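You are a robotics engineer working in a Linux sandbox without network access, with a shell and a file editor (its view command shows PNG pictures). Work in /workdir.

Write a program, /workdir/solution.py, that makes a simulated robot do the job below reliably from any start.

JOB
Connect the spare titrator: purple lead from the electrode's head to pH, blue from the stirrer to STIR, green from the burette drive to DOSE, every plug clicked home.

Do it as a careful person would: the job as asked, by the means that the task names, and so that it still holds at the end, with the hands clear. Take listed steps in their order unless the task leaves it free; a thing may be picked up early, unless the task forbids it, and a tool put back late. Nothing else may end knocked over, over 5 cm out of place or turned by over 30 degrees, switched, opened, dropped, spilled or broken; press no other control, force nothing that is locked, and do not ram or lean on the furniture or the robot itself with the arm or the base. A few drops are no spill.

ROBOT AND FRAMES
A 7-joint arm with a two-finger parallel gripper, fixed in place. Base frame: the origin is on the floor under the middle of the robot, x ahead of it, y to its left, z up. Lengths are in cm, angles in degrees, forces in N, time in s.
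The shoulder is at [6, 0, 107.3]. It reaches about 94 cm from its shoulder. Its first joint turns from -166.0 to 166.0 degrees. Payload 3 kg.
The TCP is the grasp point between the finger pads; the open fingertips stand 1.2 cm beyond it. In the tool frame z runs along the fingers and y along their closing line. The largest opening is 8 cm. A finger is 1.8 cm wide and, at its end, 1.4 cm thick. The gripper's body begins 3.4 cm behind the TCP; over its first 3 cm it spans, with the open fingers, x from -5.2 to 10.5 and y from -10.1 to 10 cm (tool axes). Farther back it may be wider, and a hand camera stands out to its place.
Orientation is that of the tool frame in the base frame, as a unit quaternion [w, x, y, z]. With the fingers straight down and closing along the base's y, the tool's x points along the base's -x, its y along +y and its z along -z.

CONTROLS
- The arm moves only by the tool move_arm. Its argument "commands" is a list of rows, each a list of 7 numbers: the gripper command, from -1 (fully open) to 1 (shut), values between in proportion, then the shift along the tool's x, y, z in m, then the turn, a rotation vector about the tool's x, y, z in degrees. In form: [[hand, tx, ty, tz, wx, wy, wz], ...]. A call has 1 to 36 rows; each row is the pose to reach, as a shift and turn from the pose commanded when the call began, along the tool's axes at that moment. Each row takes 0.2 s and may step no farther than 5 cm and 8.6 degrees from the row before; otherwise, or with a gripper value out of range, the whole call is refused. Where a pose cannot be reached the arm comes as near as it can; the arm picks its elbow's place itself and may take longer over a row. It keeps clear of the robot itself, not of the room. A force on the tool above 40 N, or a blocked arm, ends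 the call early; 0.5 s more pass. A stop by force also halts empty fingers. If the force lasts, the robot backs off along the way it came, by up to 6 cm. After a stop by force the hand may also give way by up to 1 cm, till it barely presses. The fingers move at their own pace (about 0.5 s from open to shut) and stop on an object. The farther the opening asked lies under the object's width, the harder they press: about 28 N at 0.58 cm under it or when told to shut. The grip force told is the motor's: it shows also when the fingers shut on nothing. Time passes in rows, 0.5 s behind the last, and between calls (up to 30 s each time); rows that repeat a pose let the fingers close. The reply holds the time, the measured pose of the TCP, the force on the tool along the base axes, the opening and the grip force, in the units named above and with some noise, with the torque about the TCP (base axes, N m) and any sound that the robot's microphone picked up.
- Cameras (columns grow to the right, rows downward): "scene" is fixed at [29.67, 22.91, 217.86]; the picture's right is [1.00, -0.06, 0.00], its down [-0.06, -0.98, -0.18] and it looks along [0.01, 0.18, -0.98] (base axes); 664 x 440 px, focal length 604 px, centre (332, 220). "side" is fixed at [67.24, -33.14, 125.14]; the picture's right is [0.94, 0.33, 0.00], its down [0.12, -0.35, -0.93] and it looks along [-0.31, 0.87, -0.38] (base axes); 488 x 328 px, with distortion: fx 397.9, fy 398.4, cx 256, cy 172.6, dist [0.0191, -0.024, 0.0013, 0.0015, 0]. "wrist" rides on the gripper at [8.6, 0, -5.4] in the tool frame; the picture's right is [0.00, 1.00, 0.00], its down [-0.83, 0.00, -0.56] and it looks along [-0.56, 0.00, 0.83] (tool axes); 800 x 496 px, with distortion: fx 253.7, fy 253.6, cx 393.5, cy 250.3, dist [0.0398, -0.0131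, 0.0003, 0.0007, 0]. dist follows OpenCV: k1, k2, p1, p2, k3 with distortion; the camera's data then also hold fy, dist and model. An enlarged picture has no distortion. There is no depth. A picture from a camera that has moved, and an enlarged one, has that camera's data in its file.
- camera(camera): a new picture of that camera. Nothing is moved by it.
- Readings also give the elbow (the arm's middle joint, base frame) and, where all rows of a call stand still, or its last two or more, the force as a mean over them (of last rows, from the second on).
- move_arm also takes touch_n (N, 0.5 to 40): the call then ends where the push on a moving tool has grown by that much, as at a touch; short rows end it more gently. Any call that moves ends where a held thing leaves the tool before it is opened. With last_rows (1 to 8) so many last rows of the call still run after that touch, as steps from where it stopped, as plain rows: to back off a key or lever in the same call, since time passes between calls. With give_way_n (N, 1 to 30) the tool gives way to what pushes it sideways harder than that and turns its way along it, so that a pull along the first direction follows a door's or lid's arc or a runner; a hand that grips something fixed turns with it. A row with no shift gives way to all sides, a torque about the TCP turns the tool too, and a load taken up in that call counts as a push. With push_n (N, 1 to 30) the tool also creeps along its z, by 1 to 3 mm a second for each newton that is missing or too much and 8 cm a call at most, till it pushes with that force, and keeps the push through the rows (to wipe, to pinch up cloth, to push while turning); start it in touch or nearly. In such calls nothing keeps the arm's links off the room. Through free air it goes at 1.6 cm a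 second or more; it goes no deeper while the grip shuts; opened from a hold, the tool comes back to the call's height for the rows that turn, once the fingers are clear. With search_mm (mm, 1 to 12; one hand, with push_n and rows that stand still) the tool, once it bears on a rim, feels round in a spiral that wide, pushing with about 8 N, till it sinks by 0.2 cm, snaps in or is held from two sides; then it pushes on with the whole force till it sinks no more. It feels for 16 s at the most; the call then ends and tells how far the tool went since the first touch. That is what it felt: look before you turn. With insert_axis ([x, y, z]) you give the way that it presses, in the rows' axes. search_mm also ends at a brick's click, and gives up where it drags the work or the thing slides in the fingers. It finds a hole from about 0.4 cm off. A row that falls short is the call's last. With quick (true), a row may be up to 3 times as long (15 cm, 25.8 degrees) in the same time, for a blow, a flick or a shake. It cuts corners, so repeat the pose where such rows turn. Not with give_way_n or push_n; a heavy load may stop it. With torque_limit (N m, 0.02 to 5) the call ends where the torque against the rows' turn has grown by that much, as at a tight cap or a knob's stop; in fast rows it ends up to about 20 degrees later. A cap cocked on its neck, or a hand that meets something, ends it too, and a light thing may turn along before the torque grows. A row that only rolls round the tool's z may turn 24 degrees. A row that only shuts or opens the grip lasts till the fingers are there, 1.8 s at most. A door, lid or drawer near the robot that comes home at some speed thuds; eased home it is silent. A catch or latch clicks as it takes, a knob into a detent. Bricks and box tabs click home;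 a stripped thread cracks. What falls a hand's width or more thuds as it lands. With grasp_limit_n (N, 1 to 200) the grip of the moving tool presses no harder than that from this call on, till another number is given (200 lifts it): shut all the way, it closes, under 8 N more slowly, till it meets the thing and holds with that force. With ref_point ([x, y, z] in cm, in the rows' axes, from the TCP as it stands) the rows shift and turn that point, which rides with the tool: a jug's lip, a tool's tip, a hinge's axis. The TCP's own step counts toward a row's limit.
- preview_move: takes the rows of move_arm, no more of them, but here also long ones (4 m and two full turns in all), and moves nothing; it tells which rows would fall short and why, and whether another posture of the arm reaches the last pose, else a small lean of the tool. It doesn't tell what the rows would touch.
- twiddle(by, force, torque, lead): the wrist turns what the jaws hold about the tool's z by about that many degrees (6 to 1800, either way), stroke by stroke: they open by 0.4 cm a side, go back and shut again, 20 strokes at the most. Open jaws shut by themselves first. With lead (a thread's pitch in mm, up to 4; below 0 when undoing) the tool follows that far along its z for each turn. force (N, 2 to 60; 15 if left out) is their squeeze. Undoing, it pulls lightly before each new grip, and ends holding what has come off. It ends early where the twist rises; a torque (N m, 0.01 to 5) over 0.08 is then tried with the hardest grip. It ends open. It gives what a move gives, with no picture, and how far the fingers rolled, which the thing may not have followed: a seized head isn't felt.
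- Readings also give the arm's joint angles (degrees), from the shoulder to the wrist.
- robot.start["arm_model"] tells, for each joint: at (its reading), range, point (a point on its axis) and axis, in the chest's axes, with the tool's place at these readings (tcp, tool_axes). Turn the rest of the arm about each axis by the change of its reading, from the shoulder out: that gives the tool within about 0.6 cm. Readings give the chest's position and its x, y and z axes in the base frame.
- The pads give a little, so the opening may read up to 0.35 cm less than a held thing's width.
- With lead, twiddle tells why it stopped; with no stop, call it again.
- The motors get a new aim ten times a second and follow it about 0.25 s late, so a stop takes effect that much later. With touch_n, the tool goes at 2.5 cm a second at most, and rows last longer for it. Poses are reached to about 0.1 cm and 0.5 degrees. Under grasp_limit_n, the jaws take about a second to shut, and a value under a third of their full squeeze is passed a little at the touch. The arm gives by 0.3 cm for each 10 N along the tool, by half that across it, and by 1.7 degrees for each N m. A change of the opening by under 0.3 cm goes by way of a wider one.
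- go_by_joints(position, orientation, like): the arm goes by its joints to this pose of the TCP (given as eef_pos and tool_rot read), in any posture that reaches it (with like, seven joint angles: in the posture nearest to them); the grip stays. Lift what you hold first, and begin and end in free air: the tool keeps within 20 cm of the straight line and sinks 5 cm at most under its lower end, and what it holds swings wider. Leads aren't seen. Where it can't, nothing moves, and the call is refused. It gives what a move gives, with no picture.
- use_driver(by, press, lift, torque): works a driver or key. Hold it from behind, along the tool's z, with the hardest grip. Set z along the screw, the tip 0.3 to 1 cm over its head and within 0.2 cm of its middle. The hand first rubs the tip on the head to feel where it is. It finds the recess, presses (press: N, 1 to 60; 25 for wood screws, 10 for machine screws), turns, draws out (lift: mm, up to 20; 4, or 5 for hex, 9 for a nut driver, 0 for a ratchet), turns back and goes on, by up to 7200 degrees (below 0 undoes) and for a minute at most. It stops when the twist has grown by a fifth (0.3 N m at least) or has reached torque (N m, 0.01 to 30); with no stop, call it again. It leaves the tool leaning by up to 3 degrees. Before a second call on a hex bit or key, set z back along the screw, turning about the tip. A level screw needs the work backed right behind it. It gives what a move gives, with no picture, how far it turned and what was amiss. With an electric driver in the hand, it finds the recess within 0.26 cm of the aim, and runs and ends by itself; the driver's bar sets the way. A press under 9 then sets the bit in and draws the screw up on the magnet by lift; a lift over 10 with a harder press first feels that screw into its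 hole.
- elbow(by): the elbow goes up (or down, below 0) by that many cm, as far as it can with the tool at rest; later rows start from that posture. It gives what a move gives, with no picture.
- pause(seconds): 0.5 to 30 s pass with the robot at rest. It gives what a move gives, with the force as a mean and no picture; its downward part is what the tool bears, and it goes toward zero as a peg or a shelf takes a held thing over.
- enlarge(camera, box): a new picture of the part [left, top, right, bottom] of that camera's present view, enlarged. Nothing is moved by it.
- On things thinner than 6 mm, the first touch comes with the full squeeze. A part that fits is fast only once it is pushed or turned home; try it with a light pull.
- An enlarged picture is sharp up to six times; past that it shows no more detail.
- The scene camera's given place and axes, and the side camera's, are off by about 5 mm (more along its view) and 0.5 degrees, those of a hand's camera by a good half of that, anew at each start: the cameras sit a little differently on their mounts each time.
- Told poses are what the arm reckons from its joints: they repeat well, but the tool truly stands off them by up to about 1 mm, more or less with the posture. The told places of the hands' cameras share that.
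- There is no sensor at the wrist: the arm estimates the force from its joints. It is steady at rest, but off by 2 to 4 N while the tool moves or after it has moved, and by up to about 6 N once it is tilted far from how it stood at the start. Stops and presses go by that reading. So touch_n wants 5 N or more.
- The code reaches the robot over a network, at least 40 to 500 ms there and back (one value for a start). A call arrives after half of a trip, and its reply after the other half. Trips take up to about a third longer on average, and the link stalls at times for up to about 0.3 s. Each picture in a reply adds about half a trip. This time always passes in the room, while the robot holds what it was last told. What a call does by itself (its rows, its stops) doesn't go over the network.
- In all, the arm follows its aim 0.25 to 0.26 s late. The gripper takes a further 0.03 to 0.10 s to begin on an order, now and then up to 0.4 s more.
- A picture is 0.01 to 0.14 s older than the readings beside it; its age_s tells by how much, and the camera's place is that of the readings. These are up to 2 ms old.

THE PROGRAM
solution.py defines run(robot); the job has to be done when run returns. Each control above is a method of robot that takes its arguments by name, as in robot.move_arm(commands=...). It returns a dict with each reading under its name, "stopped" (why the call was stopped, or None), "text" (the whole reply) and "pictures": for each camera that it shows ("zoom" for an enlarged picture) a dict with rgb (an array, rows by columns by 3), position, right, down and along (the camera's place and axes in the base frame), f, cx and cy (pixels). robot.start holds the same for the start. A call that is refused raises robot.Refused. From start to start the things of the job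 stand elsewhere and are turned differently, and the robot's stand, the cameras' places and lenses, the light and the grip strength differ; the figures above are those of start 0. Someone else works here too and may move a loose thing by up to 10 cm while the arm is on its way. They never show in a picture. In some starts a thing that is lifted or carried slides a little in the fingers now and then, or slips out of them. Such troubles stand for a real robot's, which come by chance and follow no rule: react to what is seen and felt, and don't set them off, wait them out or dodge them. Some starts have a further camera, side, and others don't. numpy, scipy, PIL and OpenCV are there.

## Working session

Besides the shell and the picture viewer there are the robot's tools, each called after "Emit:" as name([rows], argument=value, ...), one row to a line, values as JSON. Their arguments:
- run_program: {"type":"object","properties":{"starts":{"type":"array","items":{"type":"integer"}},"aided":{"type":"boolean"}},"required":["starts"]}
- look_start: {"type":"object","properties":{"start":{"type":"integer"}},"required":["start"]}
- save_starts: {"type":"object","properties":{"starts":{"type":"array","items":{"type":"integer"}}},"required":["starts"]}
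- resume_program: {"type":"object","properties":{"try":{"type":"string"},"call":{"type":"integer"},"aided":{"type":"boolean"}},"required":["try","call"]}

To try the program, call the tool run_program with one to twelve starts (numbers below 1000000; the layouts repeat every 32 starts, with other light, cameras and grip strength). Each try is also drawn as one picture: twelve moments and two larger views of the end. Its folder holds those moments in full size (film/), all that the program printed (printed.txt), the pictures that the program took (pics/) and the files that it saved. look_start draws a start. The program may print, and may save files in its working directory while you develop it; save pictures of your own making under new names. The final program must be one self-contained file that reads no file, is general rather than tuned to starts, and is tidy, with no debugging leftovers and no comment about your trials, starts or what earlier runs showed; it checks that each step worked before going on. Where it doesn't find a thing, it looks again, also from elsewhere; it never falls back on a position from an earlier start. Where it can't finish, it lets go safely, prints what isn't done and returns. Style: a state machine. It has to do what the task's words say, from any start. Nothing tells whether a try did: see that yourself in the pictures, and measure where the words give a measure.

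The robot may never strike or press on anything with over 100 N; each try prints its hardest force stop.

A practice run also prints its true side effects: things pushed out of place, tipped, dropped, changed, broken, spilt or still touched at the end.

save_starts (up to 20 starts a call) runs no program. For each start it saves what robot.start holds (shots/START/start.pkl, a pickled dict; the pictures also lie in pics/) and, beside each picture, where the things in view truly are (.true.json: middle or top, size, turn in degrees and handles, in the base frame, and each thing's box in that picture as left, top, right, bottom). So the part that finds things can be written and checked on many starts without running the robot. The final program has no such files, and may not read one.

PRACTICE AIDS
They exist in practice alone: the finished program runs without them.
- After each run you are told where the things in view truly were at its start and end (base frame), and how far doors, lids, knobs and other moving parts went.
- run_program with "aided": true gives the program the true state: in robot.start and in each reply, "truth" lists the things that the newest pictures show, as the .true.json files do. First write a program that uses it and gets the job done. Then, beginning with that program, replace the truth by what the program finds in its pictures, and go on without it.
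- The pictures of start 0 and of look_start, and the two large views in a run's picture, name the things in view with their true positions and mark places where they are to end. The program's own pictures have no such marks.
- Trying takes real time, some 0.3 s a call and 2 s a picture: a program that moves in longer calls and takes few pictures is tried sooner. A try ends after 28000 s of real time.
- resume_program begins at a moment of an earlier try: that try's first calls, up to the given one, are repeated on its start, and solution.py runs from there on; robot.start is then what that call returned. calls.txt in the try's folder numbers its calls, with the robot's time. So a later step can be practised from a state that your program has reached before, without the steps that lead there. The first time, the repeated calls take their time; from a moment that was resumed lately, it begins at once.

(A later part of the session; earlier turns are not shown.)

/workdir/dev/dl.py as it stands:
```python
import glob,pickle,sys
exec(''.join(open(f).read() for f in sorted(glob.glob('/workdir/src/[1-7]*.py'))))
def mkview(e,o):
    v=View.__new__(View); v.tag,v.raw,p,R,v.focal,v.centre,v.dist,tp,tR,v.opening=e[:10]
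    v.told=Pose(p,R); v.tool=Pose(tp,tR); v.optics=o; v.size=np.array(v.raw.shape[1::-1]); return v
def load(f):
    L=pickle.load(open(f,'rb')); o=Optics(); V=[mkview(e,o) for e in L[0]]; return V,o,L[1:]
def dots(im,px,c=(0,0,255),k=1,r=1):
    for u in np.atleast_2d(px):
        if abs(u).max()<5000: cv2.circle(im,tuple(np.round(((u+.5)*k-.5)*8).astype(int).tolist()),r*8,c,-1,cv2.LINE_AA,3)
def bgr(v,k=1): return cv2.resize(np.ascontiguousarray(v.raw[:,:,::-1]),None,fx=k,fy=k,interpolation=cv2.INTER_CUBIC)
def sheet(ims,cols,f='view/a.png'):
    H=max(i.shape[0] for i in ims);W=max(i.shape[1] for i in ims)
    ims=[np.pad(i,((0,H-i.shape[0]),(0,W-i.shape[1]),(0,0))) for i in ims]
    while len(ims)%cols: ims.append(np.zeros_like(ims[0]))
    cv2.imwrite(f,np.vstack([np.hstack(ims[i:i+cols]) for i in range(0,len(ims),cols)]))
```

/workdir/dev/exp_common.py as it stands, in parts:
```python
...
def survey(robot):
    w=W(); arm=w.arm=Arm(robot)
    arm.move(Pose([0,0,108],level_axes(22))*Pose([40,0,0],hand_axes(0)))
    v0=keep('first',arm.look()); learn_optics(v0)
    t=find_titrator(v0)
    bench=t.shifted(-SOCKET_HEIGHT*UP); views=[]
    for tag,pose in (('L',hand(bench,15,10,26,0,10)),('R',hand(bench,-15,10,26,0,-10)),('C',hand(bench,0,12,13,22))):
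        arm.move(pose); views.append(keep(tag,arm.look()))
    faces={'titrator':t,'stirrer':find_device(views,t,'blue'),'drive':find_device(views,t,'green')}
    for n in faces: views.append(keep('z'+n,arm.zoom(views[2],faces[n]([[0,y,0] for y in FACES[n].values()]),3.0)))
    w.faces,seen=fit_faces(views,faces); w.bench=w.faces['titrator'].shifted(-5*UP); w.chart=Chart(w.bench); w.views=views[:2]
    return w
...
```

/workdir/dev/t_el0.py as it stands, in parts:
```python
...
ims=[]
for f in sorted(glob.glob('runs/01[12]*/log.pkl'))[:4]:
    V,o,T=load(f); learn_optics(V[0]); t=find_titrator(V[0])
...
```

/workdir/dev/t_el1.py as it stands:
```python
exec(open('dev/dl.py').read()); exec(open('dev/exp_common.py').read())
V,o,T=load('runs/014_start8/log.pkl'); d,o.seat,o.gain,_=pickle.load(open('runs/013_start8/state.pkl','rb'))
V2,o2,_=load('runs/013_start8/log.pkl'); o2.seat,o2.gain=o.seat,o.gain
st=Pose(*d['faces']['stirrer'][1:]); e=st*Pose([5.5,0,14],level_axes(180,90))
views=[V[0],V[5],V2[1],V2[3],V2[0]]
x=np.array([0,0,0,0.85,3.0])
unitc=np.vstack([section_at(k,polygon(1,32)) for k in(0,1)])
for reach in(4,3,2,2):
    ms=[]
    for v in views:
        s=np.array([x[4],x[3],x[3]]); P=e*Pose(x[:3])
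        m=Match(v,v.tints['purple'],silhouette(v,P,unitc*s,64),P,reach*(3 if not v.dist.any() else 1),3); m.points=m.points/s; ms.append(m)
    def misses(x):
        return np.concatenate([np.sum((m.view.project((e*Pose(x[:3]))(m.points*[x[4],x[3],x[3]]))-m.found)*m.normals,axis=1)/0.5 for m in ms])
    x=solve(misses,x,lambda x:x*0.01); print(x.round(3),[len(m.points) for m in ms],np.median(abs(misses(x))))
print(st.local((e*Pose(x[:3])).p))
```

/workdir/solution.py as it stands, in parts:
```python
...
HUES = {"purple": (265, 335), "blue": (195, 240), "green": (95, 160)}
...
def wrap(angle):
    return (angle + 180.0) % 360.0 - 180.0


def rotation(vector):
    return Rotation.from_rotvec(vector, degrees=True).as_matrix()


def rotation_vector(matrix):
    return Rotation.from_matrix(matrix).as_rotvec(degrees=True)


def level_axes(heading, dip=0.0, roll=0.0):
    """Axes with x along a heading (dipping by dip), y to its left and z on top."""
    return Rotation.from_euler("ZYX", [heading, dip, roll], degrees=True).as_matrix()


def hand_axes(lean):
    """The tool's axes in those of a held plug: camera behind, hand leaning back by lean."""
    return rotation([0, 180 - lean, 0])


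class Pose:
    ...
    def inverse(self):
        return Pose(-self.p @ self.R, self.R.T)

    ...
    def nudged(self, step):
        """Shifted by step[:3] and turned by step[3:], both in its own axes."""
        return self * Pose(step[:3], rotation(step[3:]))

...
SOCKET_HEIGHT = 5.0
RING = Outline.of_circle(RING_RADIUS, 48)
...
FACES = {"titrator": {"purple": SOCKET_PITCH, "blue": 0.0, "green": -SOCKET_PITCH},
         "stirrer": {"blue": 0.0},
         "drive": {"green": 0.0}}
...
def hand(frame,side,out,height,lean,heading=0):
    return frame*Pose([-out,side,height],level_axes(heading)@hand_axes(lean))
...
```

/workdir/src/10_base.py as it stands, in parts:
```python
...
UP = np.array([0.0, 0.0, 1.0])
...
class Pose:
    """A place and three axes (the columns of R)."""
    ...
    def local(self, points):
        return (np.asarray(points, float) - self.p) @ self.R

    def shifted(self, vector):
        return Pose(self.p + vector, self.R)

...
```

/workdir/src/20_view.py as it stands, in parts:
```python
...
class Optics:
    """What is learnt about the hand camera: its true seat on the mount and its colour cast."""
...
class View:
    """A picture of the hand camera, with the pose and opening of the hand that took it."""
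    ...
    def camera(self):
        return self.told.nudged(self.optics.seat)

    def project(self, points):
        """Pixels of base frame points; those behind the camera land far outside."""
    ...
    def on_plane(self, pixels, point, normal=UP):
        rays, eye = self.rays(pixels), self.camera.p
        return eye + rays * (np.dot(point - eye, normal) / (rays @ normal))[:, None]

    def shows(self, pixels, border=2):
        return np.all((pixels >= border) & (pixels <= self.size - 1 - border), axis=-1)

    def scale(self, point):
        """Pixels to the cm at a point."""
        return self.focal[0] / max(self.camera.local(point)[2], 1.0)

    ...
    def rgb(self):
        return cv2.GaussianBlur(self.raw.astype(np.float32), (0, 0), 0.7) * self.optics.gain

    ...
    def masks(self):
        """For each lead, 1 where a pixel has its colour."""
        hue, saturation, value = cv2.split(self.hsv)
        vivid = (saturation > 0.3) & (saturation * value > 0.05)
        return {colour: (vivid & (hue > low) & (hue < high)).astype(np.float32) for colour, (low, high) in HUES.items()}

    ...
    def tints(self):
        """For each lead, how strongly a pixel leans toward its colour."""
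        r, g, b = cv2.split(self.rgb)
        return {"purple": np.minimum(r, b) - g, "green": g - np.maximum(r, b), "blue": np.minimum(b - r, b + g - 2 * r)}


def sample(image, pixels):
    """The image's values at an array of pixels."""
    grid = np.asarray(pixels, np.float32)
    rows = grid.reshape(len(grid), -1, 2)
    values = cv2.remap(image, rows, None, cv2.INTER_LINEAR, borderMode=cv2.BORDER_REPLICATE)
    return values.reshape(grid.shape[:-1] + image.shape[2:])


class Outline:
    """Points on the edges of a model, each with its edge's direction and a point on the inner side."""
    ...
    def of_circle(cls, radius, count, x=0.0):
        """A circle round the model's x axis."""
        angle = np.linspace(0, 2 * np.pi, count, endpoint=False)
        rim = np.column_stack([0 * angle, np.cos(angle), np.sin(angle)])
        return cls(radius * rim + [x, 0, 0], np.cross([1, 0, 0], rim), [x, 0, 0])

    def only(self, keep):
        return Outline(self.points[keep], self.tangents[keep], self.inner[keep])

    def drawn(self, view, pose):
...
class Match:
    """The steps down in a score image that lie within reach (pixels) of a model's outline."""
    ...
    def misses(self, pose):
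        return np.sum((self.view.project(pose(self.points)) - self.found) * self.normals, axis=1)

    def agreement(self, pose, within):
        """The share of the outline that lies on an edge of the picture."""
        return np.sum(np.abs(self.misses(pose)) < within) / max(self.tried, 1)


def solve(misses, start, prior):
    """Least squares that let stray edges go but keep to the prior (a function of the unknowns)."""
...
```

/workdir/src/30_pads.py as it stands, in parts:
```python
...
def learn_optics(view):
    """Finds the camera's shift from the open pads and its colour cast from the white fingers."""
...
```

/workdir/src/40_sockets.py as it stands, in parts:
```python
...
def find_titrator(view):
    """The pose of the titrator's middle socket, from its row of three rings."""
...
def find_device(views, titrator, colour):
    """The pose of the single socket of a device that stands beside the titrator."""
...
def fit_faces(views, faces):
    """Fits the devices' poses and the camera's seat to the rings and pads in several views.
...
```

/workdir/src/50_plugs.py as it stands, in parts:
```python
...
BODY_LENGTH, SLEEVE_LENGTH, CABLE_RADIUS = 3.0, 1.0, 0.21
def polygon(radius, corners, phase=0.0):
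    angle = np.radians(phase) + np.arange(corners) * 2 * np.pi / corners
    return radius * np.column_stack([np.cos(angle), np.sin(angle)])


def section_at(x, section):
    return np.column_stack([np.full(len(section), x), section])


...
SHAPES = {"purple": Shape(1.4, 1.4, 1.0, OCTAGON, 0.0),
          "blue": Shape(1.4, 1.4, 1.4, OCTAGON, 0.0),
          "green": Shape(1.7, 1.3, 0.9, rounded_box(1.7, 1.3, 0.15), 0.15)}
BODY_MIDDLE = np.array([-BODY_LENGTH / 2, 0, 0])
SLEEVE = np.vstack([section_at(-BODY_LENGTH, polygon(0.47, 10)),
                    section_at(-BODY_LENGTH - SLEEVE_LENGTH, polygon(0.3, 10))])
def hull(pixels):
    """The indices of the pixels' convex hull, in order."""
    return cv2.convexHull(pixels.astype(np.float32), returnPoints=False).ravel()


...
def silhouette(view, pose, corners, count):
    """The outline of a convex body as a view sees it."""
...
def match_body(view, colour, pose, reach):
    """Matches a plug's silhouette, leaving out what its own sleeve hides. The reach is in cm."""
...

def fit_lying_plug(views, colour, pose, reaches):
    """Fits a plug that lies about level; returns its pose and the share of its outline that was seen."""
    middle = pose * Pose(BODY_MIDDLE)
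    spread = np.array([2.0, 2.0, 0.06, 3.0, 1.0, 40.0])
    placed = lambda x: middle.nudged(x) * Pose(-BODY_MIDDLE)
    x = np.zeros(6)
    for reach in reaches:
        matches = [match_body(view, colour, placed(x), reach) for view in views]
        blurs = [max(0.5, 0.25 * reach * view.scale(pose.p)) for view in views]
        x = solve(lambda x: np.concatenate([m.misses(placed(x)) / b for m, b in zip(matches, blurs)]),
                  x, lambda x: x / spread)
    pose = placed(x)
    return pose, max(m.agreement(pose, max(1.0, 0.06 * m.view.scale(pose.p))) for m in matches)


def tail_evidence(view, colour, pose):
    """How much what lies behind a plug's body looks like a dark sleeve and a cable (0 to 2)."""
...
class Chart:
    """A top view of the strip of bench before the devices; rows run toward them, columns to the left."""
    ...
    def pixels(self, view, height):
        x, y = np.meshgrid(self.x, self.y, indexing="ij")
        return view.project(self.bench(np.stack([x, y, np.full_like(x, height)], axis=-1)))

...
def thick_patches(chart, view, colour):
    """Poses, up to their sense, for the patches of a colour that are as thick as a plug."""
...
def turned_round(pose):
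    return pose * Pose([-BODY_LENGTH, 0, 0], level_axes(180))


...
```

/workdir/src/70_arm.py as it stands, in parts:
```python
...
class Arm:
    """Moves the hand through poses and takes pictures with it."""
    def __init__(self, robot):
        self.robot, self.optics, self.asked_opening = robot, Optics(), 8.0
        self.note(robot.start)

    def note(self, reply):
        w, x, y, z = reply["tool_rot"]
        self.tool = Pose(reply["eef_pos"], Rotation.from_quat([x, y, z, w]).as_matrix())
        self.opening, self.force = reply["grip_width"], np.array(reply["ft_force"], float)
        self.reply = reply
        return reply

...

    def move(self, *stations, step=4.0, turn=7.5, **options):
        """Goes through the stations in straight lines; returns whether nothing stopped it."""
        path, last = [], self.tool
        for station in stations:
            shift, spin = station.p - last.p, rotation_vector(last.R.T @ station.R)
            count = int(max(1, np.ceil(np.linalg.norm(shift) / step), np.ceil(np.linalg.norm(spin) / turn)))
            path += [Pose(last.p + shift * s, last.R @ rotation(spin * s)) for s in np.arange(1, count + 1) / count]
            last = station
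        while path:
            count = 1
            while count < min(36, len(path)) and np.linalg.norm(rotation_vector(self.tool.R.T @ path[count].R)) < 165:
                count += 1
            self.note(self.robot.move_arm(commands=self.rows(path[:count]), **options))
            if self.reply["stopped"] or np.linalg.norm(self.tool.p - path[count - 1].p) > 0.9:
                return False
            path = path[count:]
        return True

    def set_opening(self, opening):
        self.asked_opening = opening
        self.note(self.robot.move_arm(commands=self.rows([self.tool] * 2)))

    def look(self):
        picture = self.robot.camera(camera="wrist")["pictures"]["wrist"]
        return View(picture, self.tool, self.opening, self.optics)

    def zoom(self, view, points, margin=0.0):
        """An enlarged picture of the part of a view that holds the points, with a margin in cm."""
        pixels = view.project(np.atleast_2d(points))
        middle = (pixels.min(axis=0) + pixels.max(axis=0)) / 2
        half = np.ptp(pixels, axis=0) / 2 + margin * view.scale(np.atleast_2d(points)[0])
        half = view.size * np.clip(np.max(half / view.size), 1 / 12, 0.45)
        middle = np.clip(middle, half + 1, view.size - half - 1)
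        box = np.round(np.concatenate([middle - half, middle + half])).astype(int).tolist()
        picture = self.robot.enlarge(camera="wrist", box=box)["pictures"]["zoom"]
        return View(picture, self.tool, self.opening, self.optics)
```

```bash
cd /workdir && sed -i 's/0.85,3.0\]/0.85,2.5]/; s/lambda x:x\*0.01/lambda x:(x-[0,0,0,0.85,2.5])/' dev/t_el1.py && cat >> dev/t_el1.py <<'EOF'
ims=[]
for m in ms:
    v=m.view; k=1 if not v.dist.any() else 8
    im=bgr(v,k); dots(im,m.found,k=k); dots(im,v.project((e*Pose(x[:3]))(unitc*[x[4],x[3],x[3]])),(0,255,0),k=k)
    ims.append(cv2.getRectSubPix(im,(400,400),tuple(((v.project(e([1,0,0]))+.5)*k).tolist())))
sheet(ims,3)
EOF
python3 dev/t_el1.py
```

```text
[-0.009  0.148  0.065  0.844  2.322] [52, 38, 53, 1, 42] 0.7676284214327778
[-0.017  0.15   0.075  0.844  2.322] [57, 63, 58, 0, 43] 0.6940956655870745
[-0.017  0.151  0.075  0.844  2.325] [53, 62, 60, 0, 40] 0.6544384532748971
[-0.017  0.151  0.075  0.844  2.327] [53, 63, 58, 0, 40] 0.6420235579741969
[ 5.42476426 -0.15068419 14.01740311]
```

View /workdir/view/a.png

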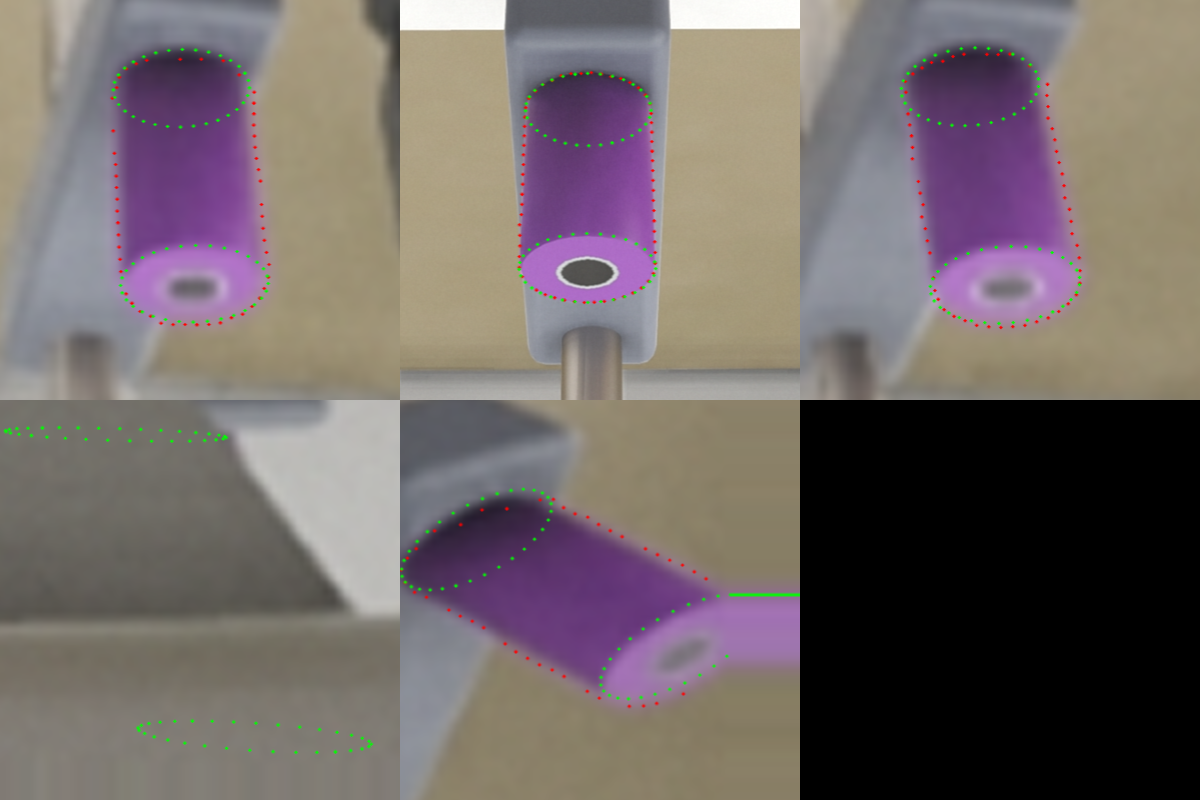

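```bash
cd /workdir && cat > dev/t_bare.py <<'EOF'
exec(open('dev/dl.py').read())
ims=[]
for f in sorted(glob.glob('runs/01[12]*/log.pkl'))[:6]:
    V,o,T=load(f); learn_optics(V[0]); t=find_titrator(V[0])
    faces={'titrator':t,'stirrer':find_device(V[1:4],t,'blue'),'drive':find_device(V[1:4],t,'green')}
    faces,seen=fit_faces(V[1:],faces); bench=faces['titrator'].shifted(-5*UP); ch=Chart(bench)
    row=[]; bare=0
    for v in V[1:3]:
        px=ch.pixels(v,0); rgb=sample(v.rgb,px); sh=v.shows(px)
        L=np.log(rgb+8); c=L-L.mean(2,keepdims=True)
        X,Y=np.meshgrid(ch.x,ch.y,indexing='ij'); core=sh&(X>-18)&(X<-2)&(abs(Y)<30)
        ref=np.median(c[core],0); lum=np.median(L.mean(2)[core])
        d=np.linalg.norm(c-ref,axis=2); b=(d<0.1)&(abs(L.mean(2)-lum+0.1)<0.5)&sh
        bare=bare|b
        row.append(np.clip(rgb[::-1,::-1,::-1]*sh[::-1,::-1,None],0,255).astype(np.uint8))
    print(ref.round(2))
    row.append(np.repeat((bare[::-1,::-1,None]*255).astype(np.uint8),3,2)); ims+=row
sheet(ims,3)
EOF
python3 dev/t_bare.py
```

```text
[ 0.11  0.03 -0.14]
[ 0.12  0.03 -0.15]
[ 0.11  0.02 -0.14]
[ 0.12  0.03 -0.15]
[ 0.12  0.03 -0.14]
[ 0.12  0.03 -0.15]
```

View /workdir/view/a.png

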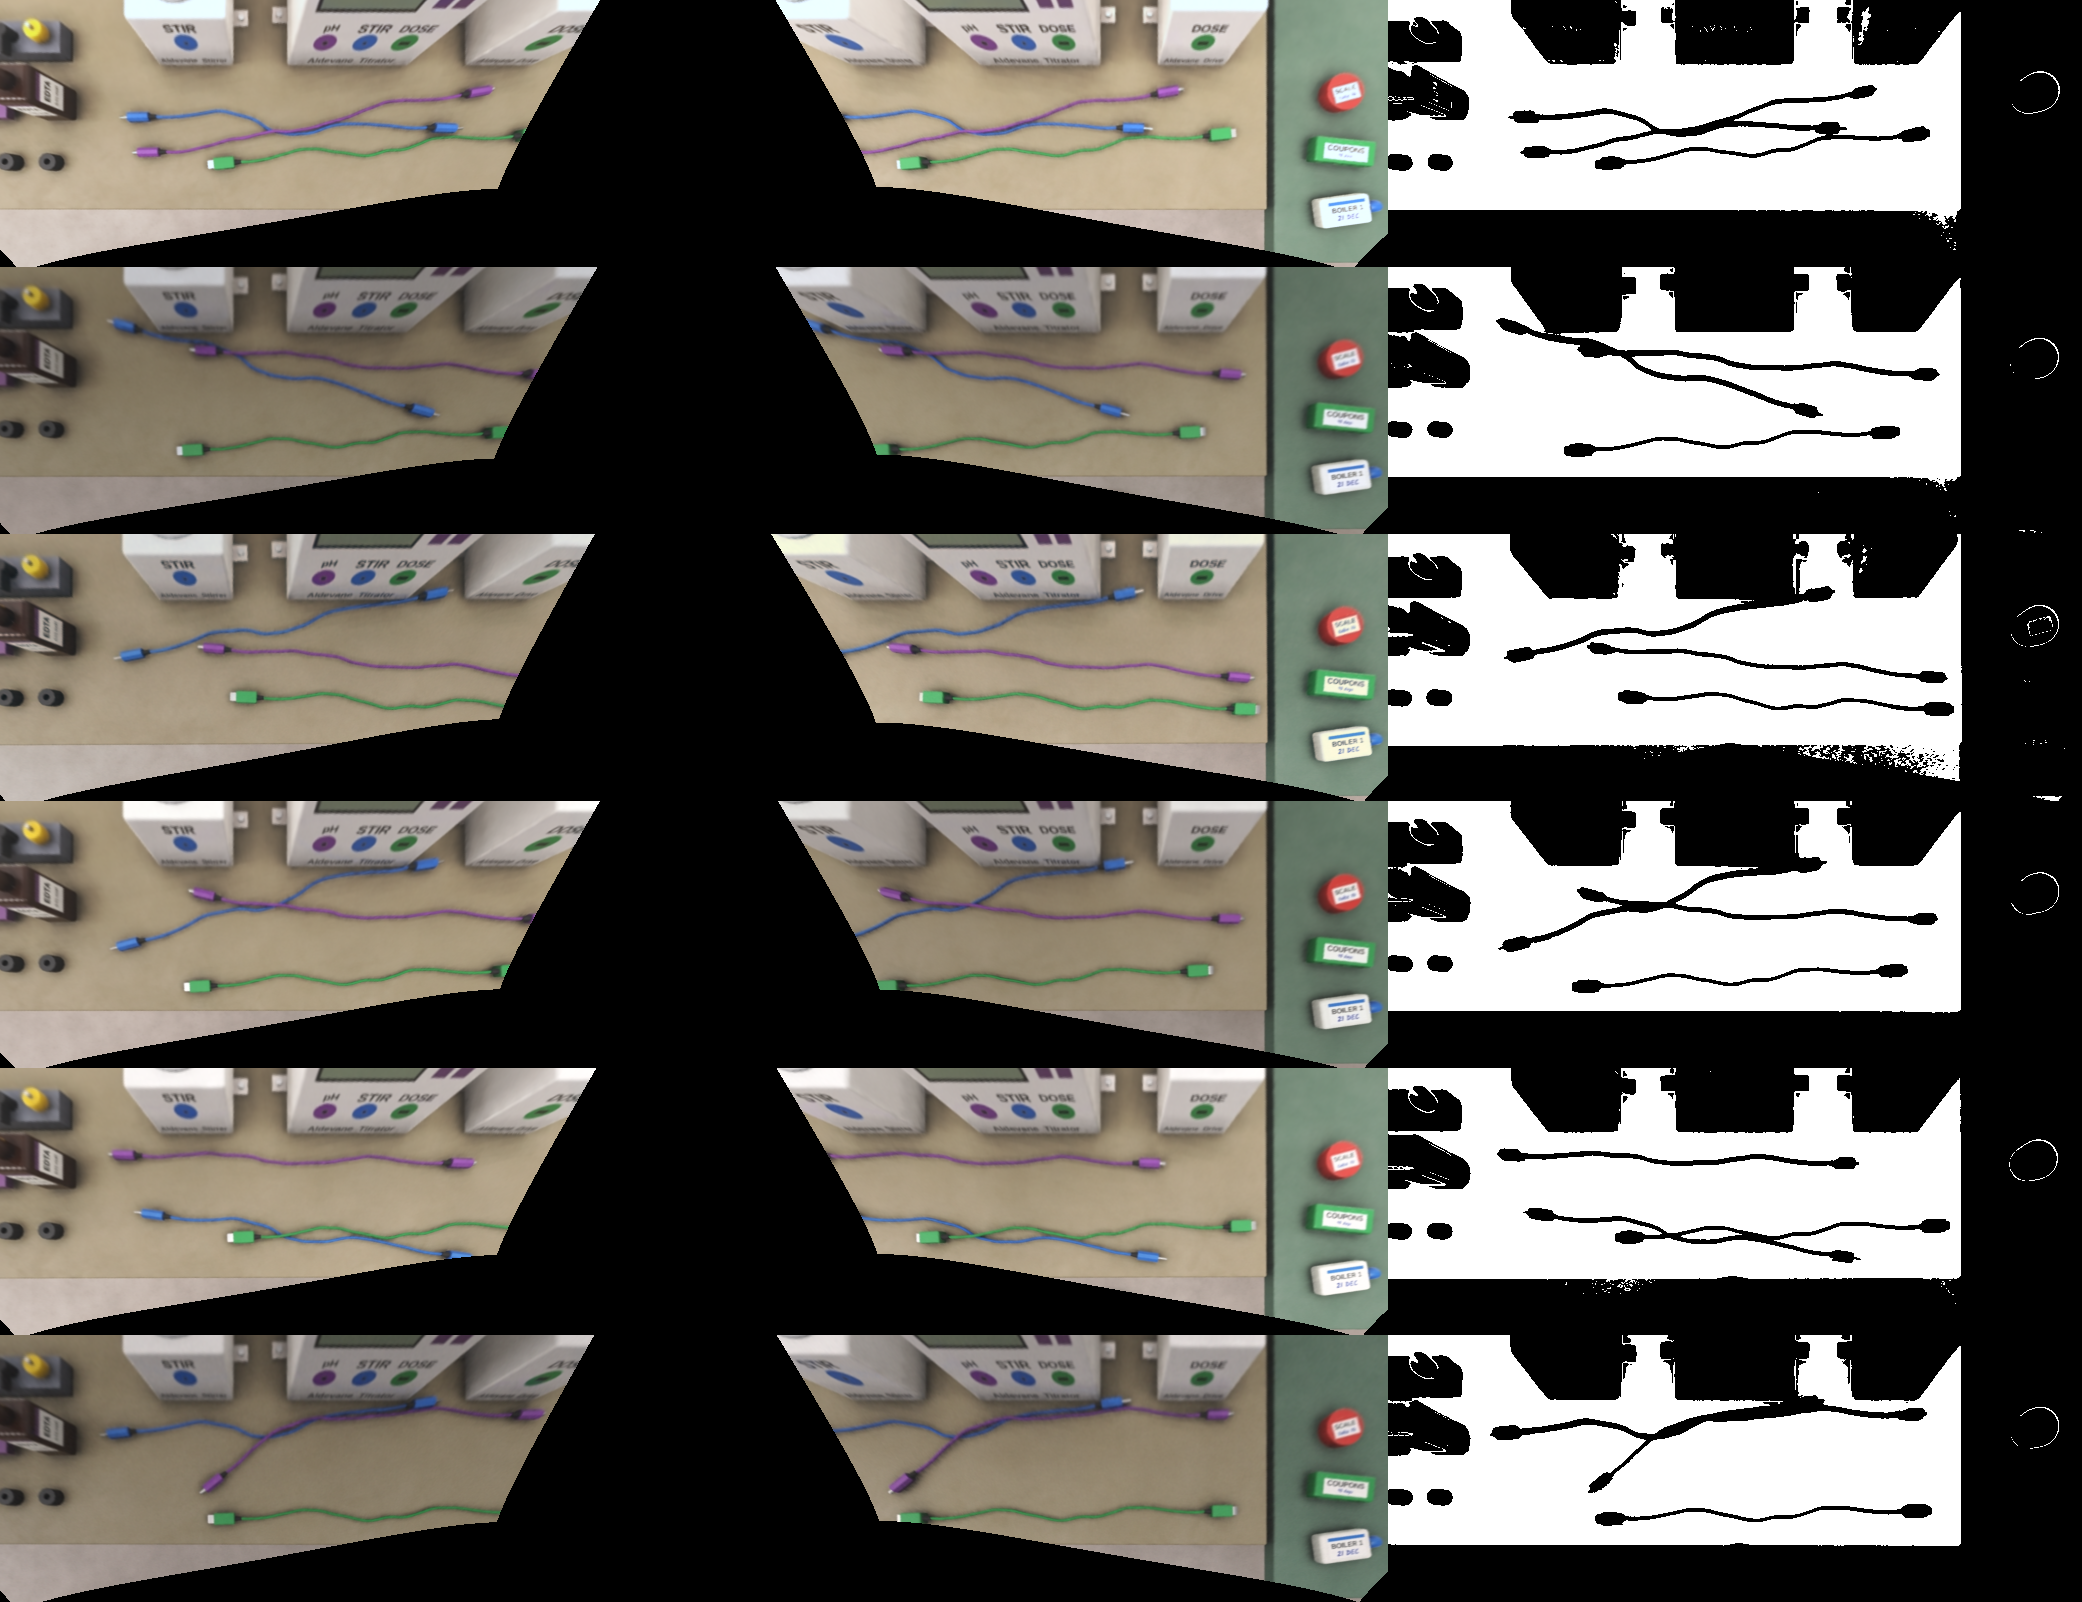

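```bash
cd /workdir && cat > dev/t_miss.py <<'EOF'
exec(open('dev/dl.py').read())
ims=[]
for f in ['runs/011_start11/log.pkl','runs/012_start7/log.pkl','runs/012_start30/log.pkl'][:2]:
    V,o,T=load(f); learn_optics(V[0]); t=find_titrator(V[0])
    faces={'titrator':t,'stirrer':find_device(V[1:4],t,'blue'),'drive':find_device(V[1:4],t,'green')}
    faces,seen=fit_faces(V[1:],faces); bench=faces['titrator'].shifted(-5*UP); ch=Chart(bench)
    for v in V[1:3]:
        px=ch.pixels(v,0.7); sh=v.shows(px)
        ims.append(np.clip(sample(v.rgb,px)[::-1,::-1,::-1]*sh[::-1,::-1,None],0,255).astype(np.uint8))
        m=np.dstack([sample(v.masks[c],px) for c in('blue','green','purple')])*sh[...,None]; ims.append((m[::-1,::-1]*255).astype(np.uint8))
        lum=np.median(-sample(v.dark,px)[sh])
        m=np.dstack([sample(v.tints[c],px) for c in('blue','green','purple')])*sh[...,None]/lum; ims.append((np.clip(m[::-1,::-1]*2,0,1)*255).astype(np.uint8))
        for g in thick_patches(ch,v,'blue'):
            p,seen=fit_lying_plug([v],'blue',g,(0.6,0.4,0.25,0.15)); print(v.tag,bench.local(g(BODY_MIDDLE)).round(1),seen,tail_evidence(v,'blue',p),tail_evidence(v,'blue',turned_round(p)))
sheet(ims,3)
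EOF
python3 dev/t_miss.py
```

```text
L [-11.7 -10.7   0.7] 0.39285714285714285 0.0 2.0
L [ 0.7 32.9  0.7] 0.5306122448979592 1.9993489384651184 0.0
L [ 3.  -2.2  0.7] 0.44642857142857145 0.0 0.0
L [ 3.1 23.9  0.7] 0.4375 0.0 0.0
R [-20.8 -49.4   0.7] 0.21428571428571427 0.0 1.0
R [-11.6 -10.5   0.7] 0.8163265306122449 0.0 2.0
R [ 0.6 32.6  0.7] 0.5306122448979592 2.0 1.0
R [3.1 2.1 0.7] 0.46938775510204084 0.0 0.0
R [ 3.  28.2  0.7] 0.3469387755102041 0.3333333432674408 0.0
L [-5.  33.8  0.7] 0.5714285714285714 1.8333333333333335 0.0
L [ -0.6 -11.1   0.7] 0.75 0.0 2.0
L [ 3.  -2.2  0.7] 0.5357142857142857 0.0 0.0
L [ 3.1 24.   0.7] 0.5833333333333334 0.0 0.0
R [-20.9 -49.5   0.7] 0.21428571428571427 0.0 1.0
R [ -0.6 -10.6   0.7] 0.8392857142857143 0.0 2.0
R [3.  2.2 0.7] 0.6326530612244898 0.0 0.0
R [ 3.1 28.6  0.7] 0.3673469387755102 0.3333333432674408 0.0
```

View /workdir/view/a.png

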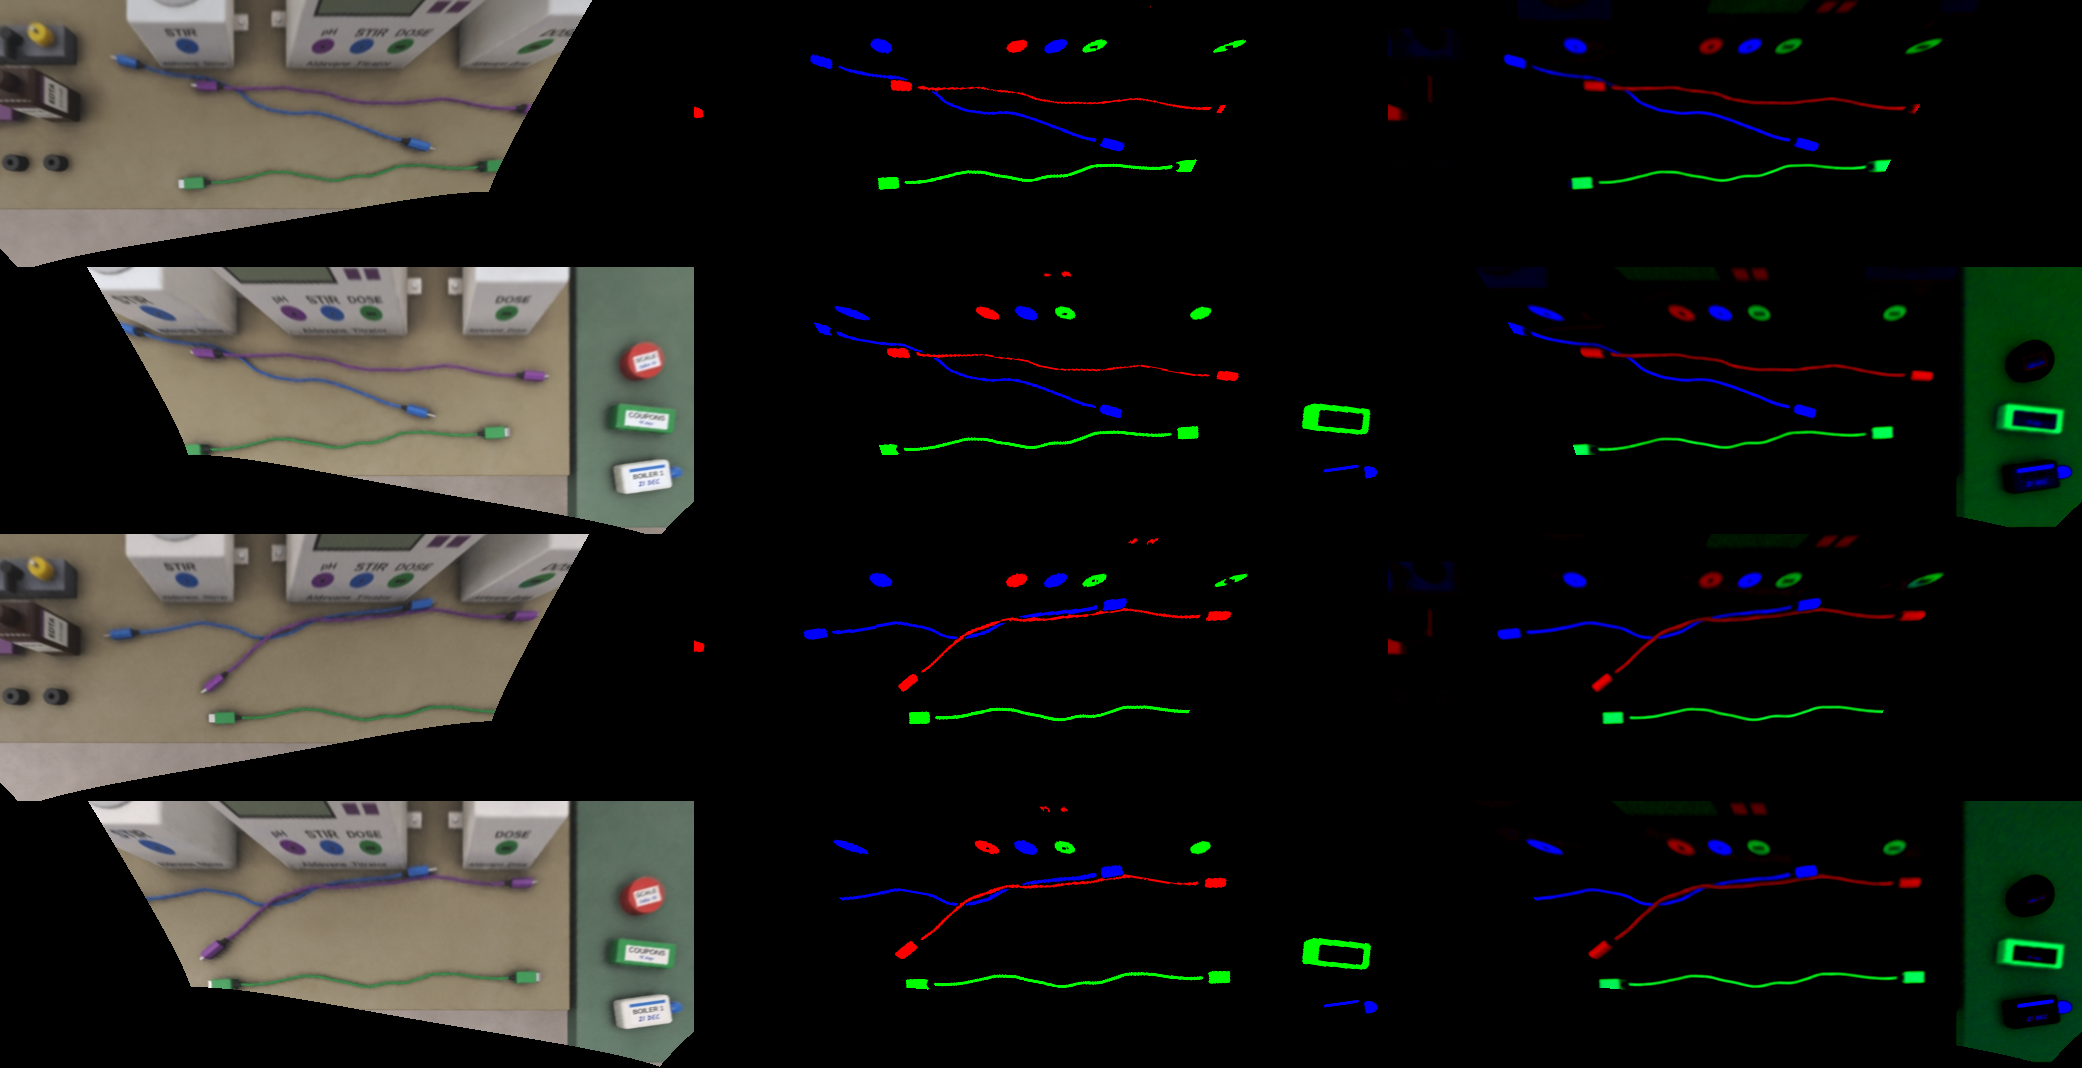

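```bash
cd /workdir && mkdir -p old && cp -r src old/src_a && python3 - <<'EOF'
import re
p='src/20_view.py'; s=open(p).read()
s=s.replace('''    def only(self, keep):
        return Outline(self.points[keep], self.tangents[keep], self.inner[keep])
''','''    def __add__(self, other):
        return Outline(*(np.vstack([getattr(self, name), getattr(other, name)])
                         for name in ("points", "tangents", "inner")))

    def only(self, keep):
        return Outline(self.points[keep], self.tangents[keep], self.inner[keep])

    def inside_out(self):
        return Outline(self.points, self.tangents, 1.1 * self.points - 0.1 * self.inner)
''')
open(p,'w').write(s)

p='src/50_plugs.py'; s=open(p).read()
s=s[:s.index('def fit_lying_plug')]
s=s.replace('''BODY_MIDDLE = np.array([-BODY_LENGTH / 2, 0, 0])
''','''BODY_MIDDLE, BODY_REAR = np.array([-BODY_LENGTH / 2, 0, 0]), np.array([-BODY_LENGTH, 0, 0])
PLUG_ENDS = np.array([[1.0, 0, 0], [-BODY_LENGTH - SLEEVE_LENGTH, 0, 0]])
''').replace('polygon(0.47, 10)','polygon(0.45, 10)')
s+='''def fit_plug(views, colour, guess, spread, reaches):
    """Fits a plug within a spread (shifts, turns) of a guess.

    Returns its pose and for each view the share of its outline that was seen there.
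    """
    placed = lambda x: (guess * Pose(BODY_MIDDLE)).nudged(x) * Pose(-BODY_MIDDLE)
    x = np.zeros(6)
    for reach in reaches:
        matches = [match_body(view, colour, placed(x), reach) for view in views]
        blurs = [max(0.5, 0.25 * reach * view.scale(guess.p)) for view in views]
        x = solve(lambda x: np.concatenate([m.misses(placed(x)) / b for m, b in zip(matches, blurs)]),
                  x, lambda x: x / np.array(spread))
    pose = placed(x)
    return pose, [m.agreement(pose, max(1.0, 0.06 * m.view.scale(pose.p))) for m in matches]


def fit_lying_plug(views, colour, guess):
    """Fits a plug on the bench. One view can't tell its height and dip, which then stay as guessed."""
    spread = (2, 2, 0.02, 3, 0.5, 40) if len(views) == 1 else (2, 2, 0.2, 3, 3, 40)
    pose, seen = fit_plug(views, colour, guess, spread, (0.6, 0.4, 0.25, 0.15, 0.1))
    return pose, min(seen)


def fit_seated_plug(view, colour, socket):
    """The pose of a plug that sticks in a socket, or None where none is seen."""
    fits = [fit_plug([view], colour, socket * Pose([-gap, 0, 0]), (1, 0.015, 0.015, 10, 0.4, 0.4), (0.3, 0.2, 0.12))
            for gap in (0.0, 0.5, 1.0)]
    pose, (seen,) = max(fits, key=lambda fit: fit[1])
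    return pose if seen > 0.45 else None


def fit_held_plug(view, colour, guess):
    """The pose of the plug between the fingers, seen from behind, or None where it isn't seen."""
    tint, rear = view.tints[colour], guess * Pose(BODY_REAR)
    placed = lambda x: rear.nudged(x) * Pose(-BODY_REAR)
    marks = (Outline.of_circle(0.445, 24, -BODY_LENGTH).inside_out()
             + Outline.of_circle(CABLE_RADIUS, 16, -BODY_LENGTH - SLEEVE_LENGTH))
    outline = lambda pose: silhouette(view, pose, SHAPES[colour].corners, 64) + marks

    slides = np.array(list(itertools.product(np.arange(-0.9, 0.91, 0.3), [0], np.arange(-0.9, 0.91, 0.04))))
    step, best = 0.035 * view.scale(rear.p), -np.inf
    for pitch in range(-16, 17, 2):
        pose = placed(np.array([0, 0, 0, 0, pitch, 0.0]))
        edges = outline(pose)
        _, normals = edges.drawn(view, pose)
        pixels = view.project(pose(edges.points)[None] - 0 + (slides @ rear.R.T)[:, None])
        drop = sample(tint, pixels - step * normals) - sample(tint, pixels + step * normals)
        contrast = np.clip(drop, -12, 12).mean(axis=1) - 0.02 * abs(pitch)
        if contrast.max() > best:
            best, x = contrast.max(), np.array([*slides[np.argmax(contrast)], 0, pitch, 0])

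    spread = np.array([0.5, 0.02, 0.5, 2.0, 8.0, 0.3])
    for reach in (0.08, 0.05, 0.03):
        pixels = reach * view.scale(rear.p)
        match = Match(view, tint, outline(placed(x)), placed(x), pixels, 2)
        x = solve(lambda x: match.misses(placed(x)) / (0.3 * pixels), x, lambda x: x / spread)
    return placed(x) if match.agreement(placed(x), 0.025 * view.scale(rear.p)) > 0.45 else None


def tail_evidence(view, colour, pose):
    """How much what lies behind a plug's body looks like a dark sleeve and a cable (0 to 2)."""
    behind = lambda steps, sides: pose([[-BODY_LENGTH - s, y, 0.15] for s in steps for y in sides])
    beside = view.project(pose([[x, y, -0.7] for x in (-4, -2, 0) for y in (-1.8, 1.8)]))
    around = np.percentile(-sample(view.dark, beside), 60)
    sleeve = view.project(behind((0.4, 0.6, 0.8), (-0.1, 0.1)))
    dark = (-sample(view.dark, sleeve) < 0.62 * around) & (sample(view.tints[colour], sleeve) < 0.12 * around)
    cable = view.project(behind((1.4, 1.8, 2.2), np.arange(-0.6, 0.61, 0.15)))
    coloured = sample(view.masks[colour], cable).reshape(3, -1).max(axis=1)
    return dark.mean() + coloured.mean()


def turned_round(pose):
    return pose * Pose(BODY_REAR, level_axes(180))


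'''
s=s.replace("pose(edges.points)[None] - 0 + (slides","pose(edges.points)[None] + (slides")
s+='''# ---------------------------------------------------------------- the electrode

HEAD_RADIUS, HEAD_LENGTH = 0.85, 2.33
HEAD = np.vstack([section_at(x, polygon(HEAD_RADIUS, 24)) for x in (0, HEAD_LENGTH)])


def find_head(view, stirrer):
    """The pose of the socket in the electrode's head, which stands over the stirrer, or None."""
    count, _, stats, middles = cv2.connectedComponentsWithStats(view.masks["purple"].astype(np.uint8))
    for label in range(1, count):
        middle = view.on_plane([middles[label]], stirrer([5.5, 0, 0]), stirrer.R[:, 0])[0]
        _, side, height = stirrer.local(middle)
        head = Pose(middle + HEAD_LENGTH / 2 * UP, level_axes(stirrer.heading + 180, 90))
        drawn = view.project(head(HEAD)).astype(np.float32)
        share = stats[label, cv2.CC_STAT_AREA] / max(cv2.contourArea(drawn[hull(drawn)]), 1)
        if abs(side) < 4 and 6 < height < 20 and 0.55 < share < 1.6:
            return head
    return None


def fit_head(views, head):
    """Fits the electrode's head to views from different sides; None where they don't agree."""
    x = np.zeros(3)
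    for reach in (1.0, 0.6, 0.3, 0.15, 0.1):
        pose = head * Pose(x)
        matches = [Match(view, view.tints["purple"], silhouette(view, pose, HEAD, 64), pose,
                         reach * view.scale(head.p), 3) for view in views]
        x = solve(lambda x: np.concatenate([m.misses(head * Pose(x)) / (0.25 * reach * m.view.scale(head.p))
                                            for m in matches]), x, lambda x: x / 3)
    head = head * Pose(x)
    return head if all(m.agreement(head, 0.08 * m.view.scale(head.p)) > 0.55 for m in matches) else None


def refit_socket(view, socket):
    """A socket's pose, shifted sideways to where a close view shows its rim."""
    placed = lambda x: socket.pose * Pose([0, *x])
    rim = Outline.of_circle(HEAD_RADIUS, 48) if socket.upright else RING
    x = np.zeros(2)
    for reach in (0.35, 0.15, 0.08):
        pixels = reach * view.scale(socket.pose.p)
        match = Match(view, view.tints[socket.colour], rim, placed(x), pixels, 3)
        x = solve(lambda x: match.misses(placed(x)) / (0.25 * pixels), x, lambda x: x / 0.2)
    return placed(x) if match.agreement(placed(x), 0.04 * view.scale(socket.pose.p)) > 0.5 else socket.pose


'''
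open(p,'w').write(s)

p='src/70_arm.py'; s=open(p).read()
s=s[:s.index('    def set_opening')]
s=s.replace("step=4.0, turn=7.5","step=4.6, turn=8.2")
s=s.replace('''        self.note(robot.start)
''','''        self.note(robot.start)
        self.wide = View(robot.start["pictures"]["wrist"], self.tool, self.opening, self.optics)
''')
s+='''    def set_opening(self, opening):
        self.asked_opening = opening
        self.note(self.robot.move_arm(commands=self.rows([self.tool] * 2)))

    def push(self, direction, force, search):
        """Presses along a direction, feeling round for a hole; returns whether something clicked."""
        self.note(self.robot.move_arm(commands=self.rows([self.tool] * 3), push_n=force, search_mm=search,
                                      insert_axis=(direction @ self.tool.R).tolist()))
        return any(sound in str(self.reply.get("heard")) for sound in ("snap", "click"))

    def look(self):
        picture = self.robot.camera(camera="wrist")["pictures"]["wrist"]
        self.wide = View(picture, self.tool, self.opening, self.optics)
        return self.wide

    def zoom(self, points, margin):
        """An enlarged picture of the part of the present view that holds the points, with a margin in cm."""
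        wide = self.wide
        points = wide.tool(self.tool.local(np.atleast_2d(points)))
        pixels = wide.project(points)
        half = np.ptp(pixels, axis=0) / 2 + margin * wide.scale(points[0])
        half = wide.size * np.clip(np.max(half / wide.size), 1 / 12, 0.45)
        middle = np.clip((pixels.min(axis=0) + pixels.max(axis=0)) / 2, half + 1, wide.size - half - 1)
        box = np.round(np.concatenate([middle - half, middle + half])).astype(int).tolist()
        picture = self.robot.enlarge(camera="wrist", box=box)["pictures"]["zoom"]
        return View(picture, self.tool, self.opening, self.optics)


'''
open(p,'w').write(s)
EOF
cat > src/60_bench.py <<'EOF'
# ---------------------------------------------------------------- the bench
# The bench frame has its origin under the titrator's middle socket, x pointing into the devices and y to the left.

# Blocks that make up each device: from x, to x, half width, height.
DEVICE_BLOCKS = {"titrator": [(0, 14.5, 9.0, 15.5)],
                 "stirrer": [(0, 13, 5.5, 9.3), (4.2, 13.5, 1.3, 19.3), (10.5, 13.5, 1.0, 23.5)],
                 "drive": [(0, 14, 5.1, 10.3), (1.0, 6.2, 2.5, 21.5), (5.5, 14, 5.1, 22.5)]}
CLUTTER_HEIGHT = 10.0


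class Socket:
    """A socket, and how far the hand must lean back to bring a plug home in it."""

    def __init__(self, name, colour, pose, lean):
        self.name, self.colour, self.pose, self.lean = name, colour, pose, lean
        self.upright = pose.R[2, 0] < -0.5
        self.plugged, self.tries = False, 0


class Chart:
    """A top view of the bench; rows run toward the devices, columns to the left."""
    CELL = 0.15
    CORNER, EXTENT = np.array([-30.0, -54.0]), np.array([45.0, 108.0])

    def __init__(self, frame):
        self.frame, self.shape = frame, tuple(np.round(self.EXTENT / self.CELL).astype(int))
        self.places = np.indices(self.shape).transpose(1, 2, 0) * self.CELL + self.CORNER
        self.x, self.y = self.places[..., 0], self.places[..., 1]

    def pixels(self, view, height):
        return view.project(self.frame(np.dstack([self.places, np.full(self.shape, height)])))

    def coloured(self, view, colour, height):
        pixels = self.pixels(view, height)
        return (sample(view.masks[colour], pixels) > 0.5) & view.shows(pixels)

    def cells(self, points):
        """The rows and columns under base frame points, kept within the chart."""
        cells = np.round((self.frame.local(points)[..., :2] - self.CORNER) / self.CELL).astype(int)
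        return tuple(np.moveaxis(np.clip(cells, 0, np.array(self.shape) - 1), -1, 0))

    def block(self, pose, back, front, half_width):
        """The cells under a rectangle that lies along a pose's x."""
        rows, columns = self.cells(pose([[back, -half_width, 0], [front, -half_width, 0],
                                         [front, half_width, 0], [back, half_width, 0]]))
        return cv2.fillConvexPoly(np.zeros(self.shape, np.uint8), np.column_stack([columns, rows]), 1) > 0

    def disc(self, radius):
        size = 2 * int(round(radius / self.CELL)) + 1
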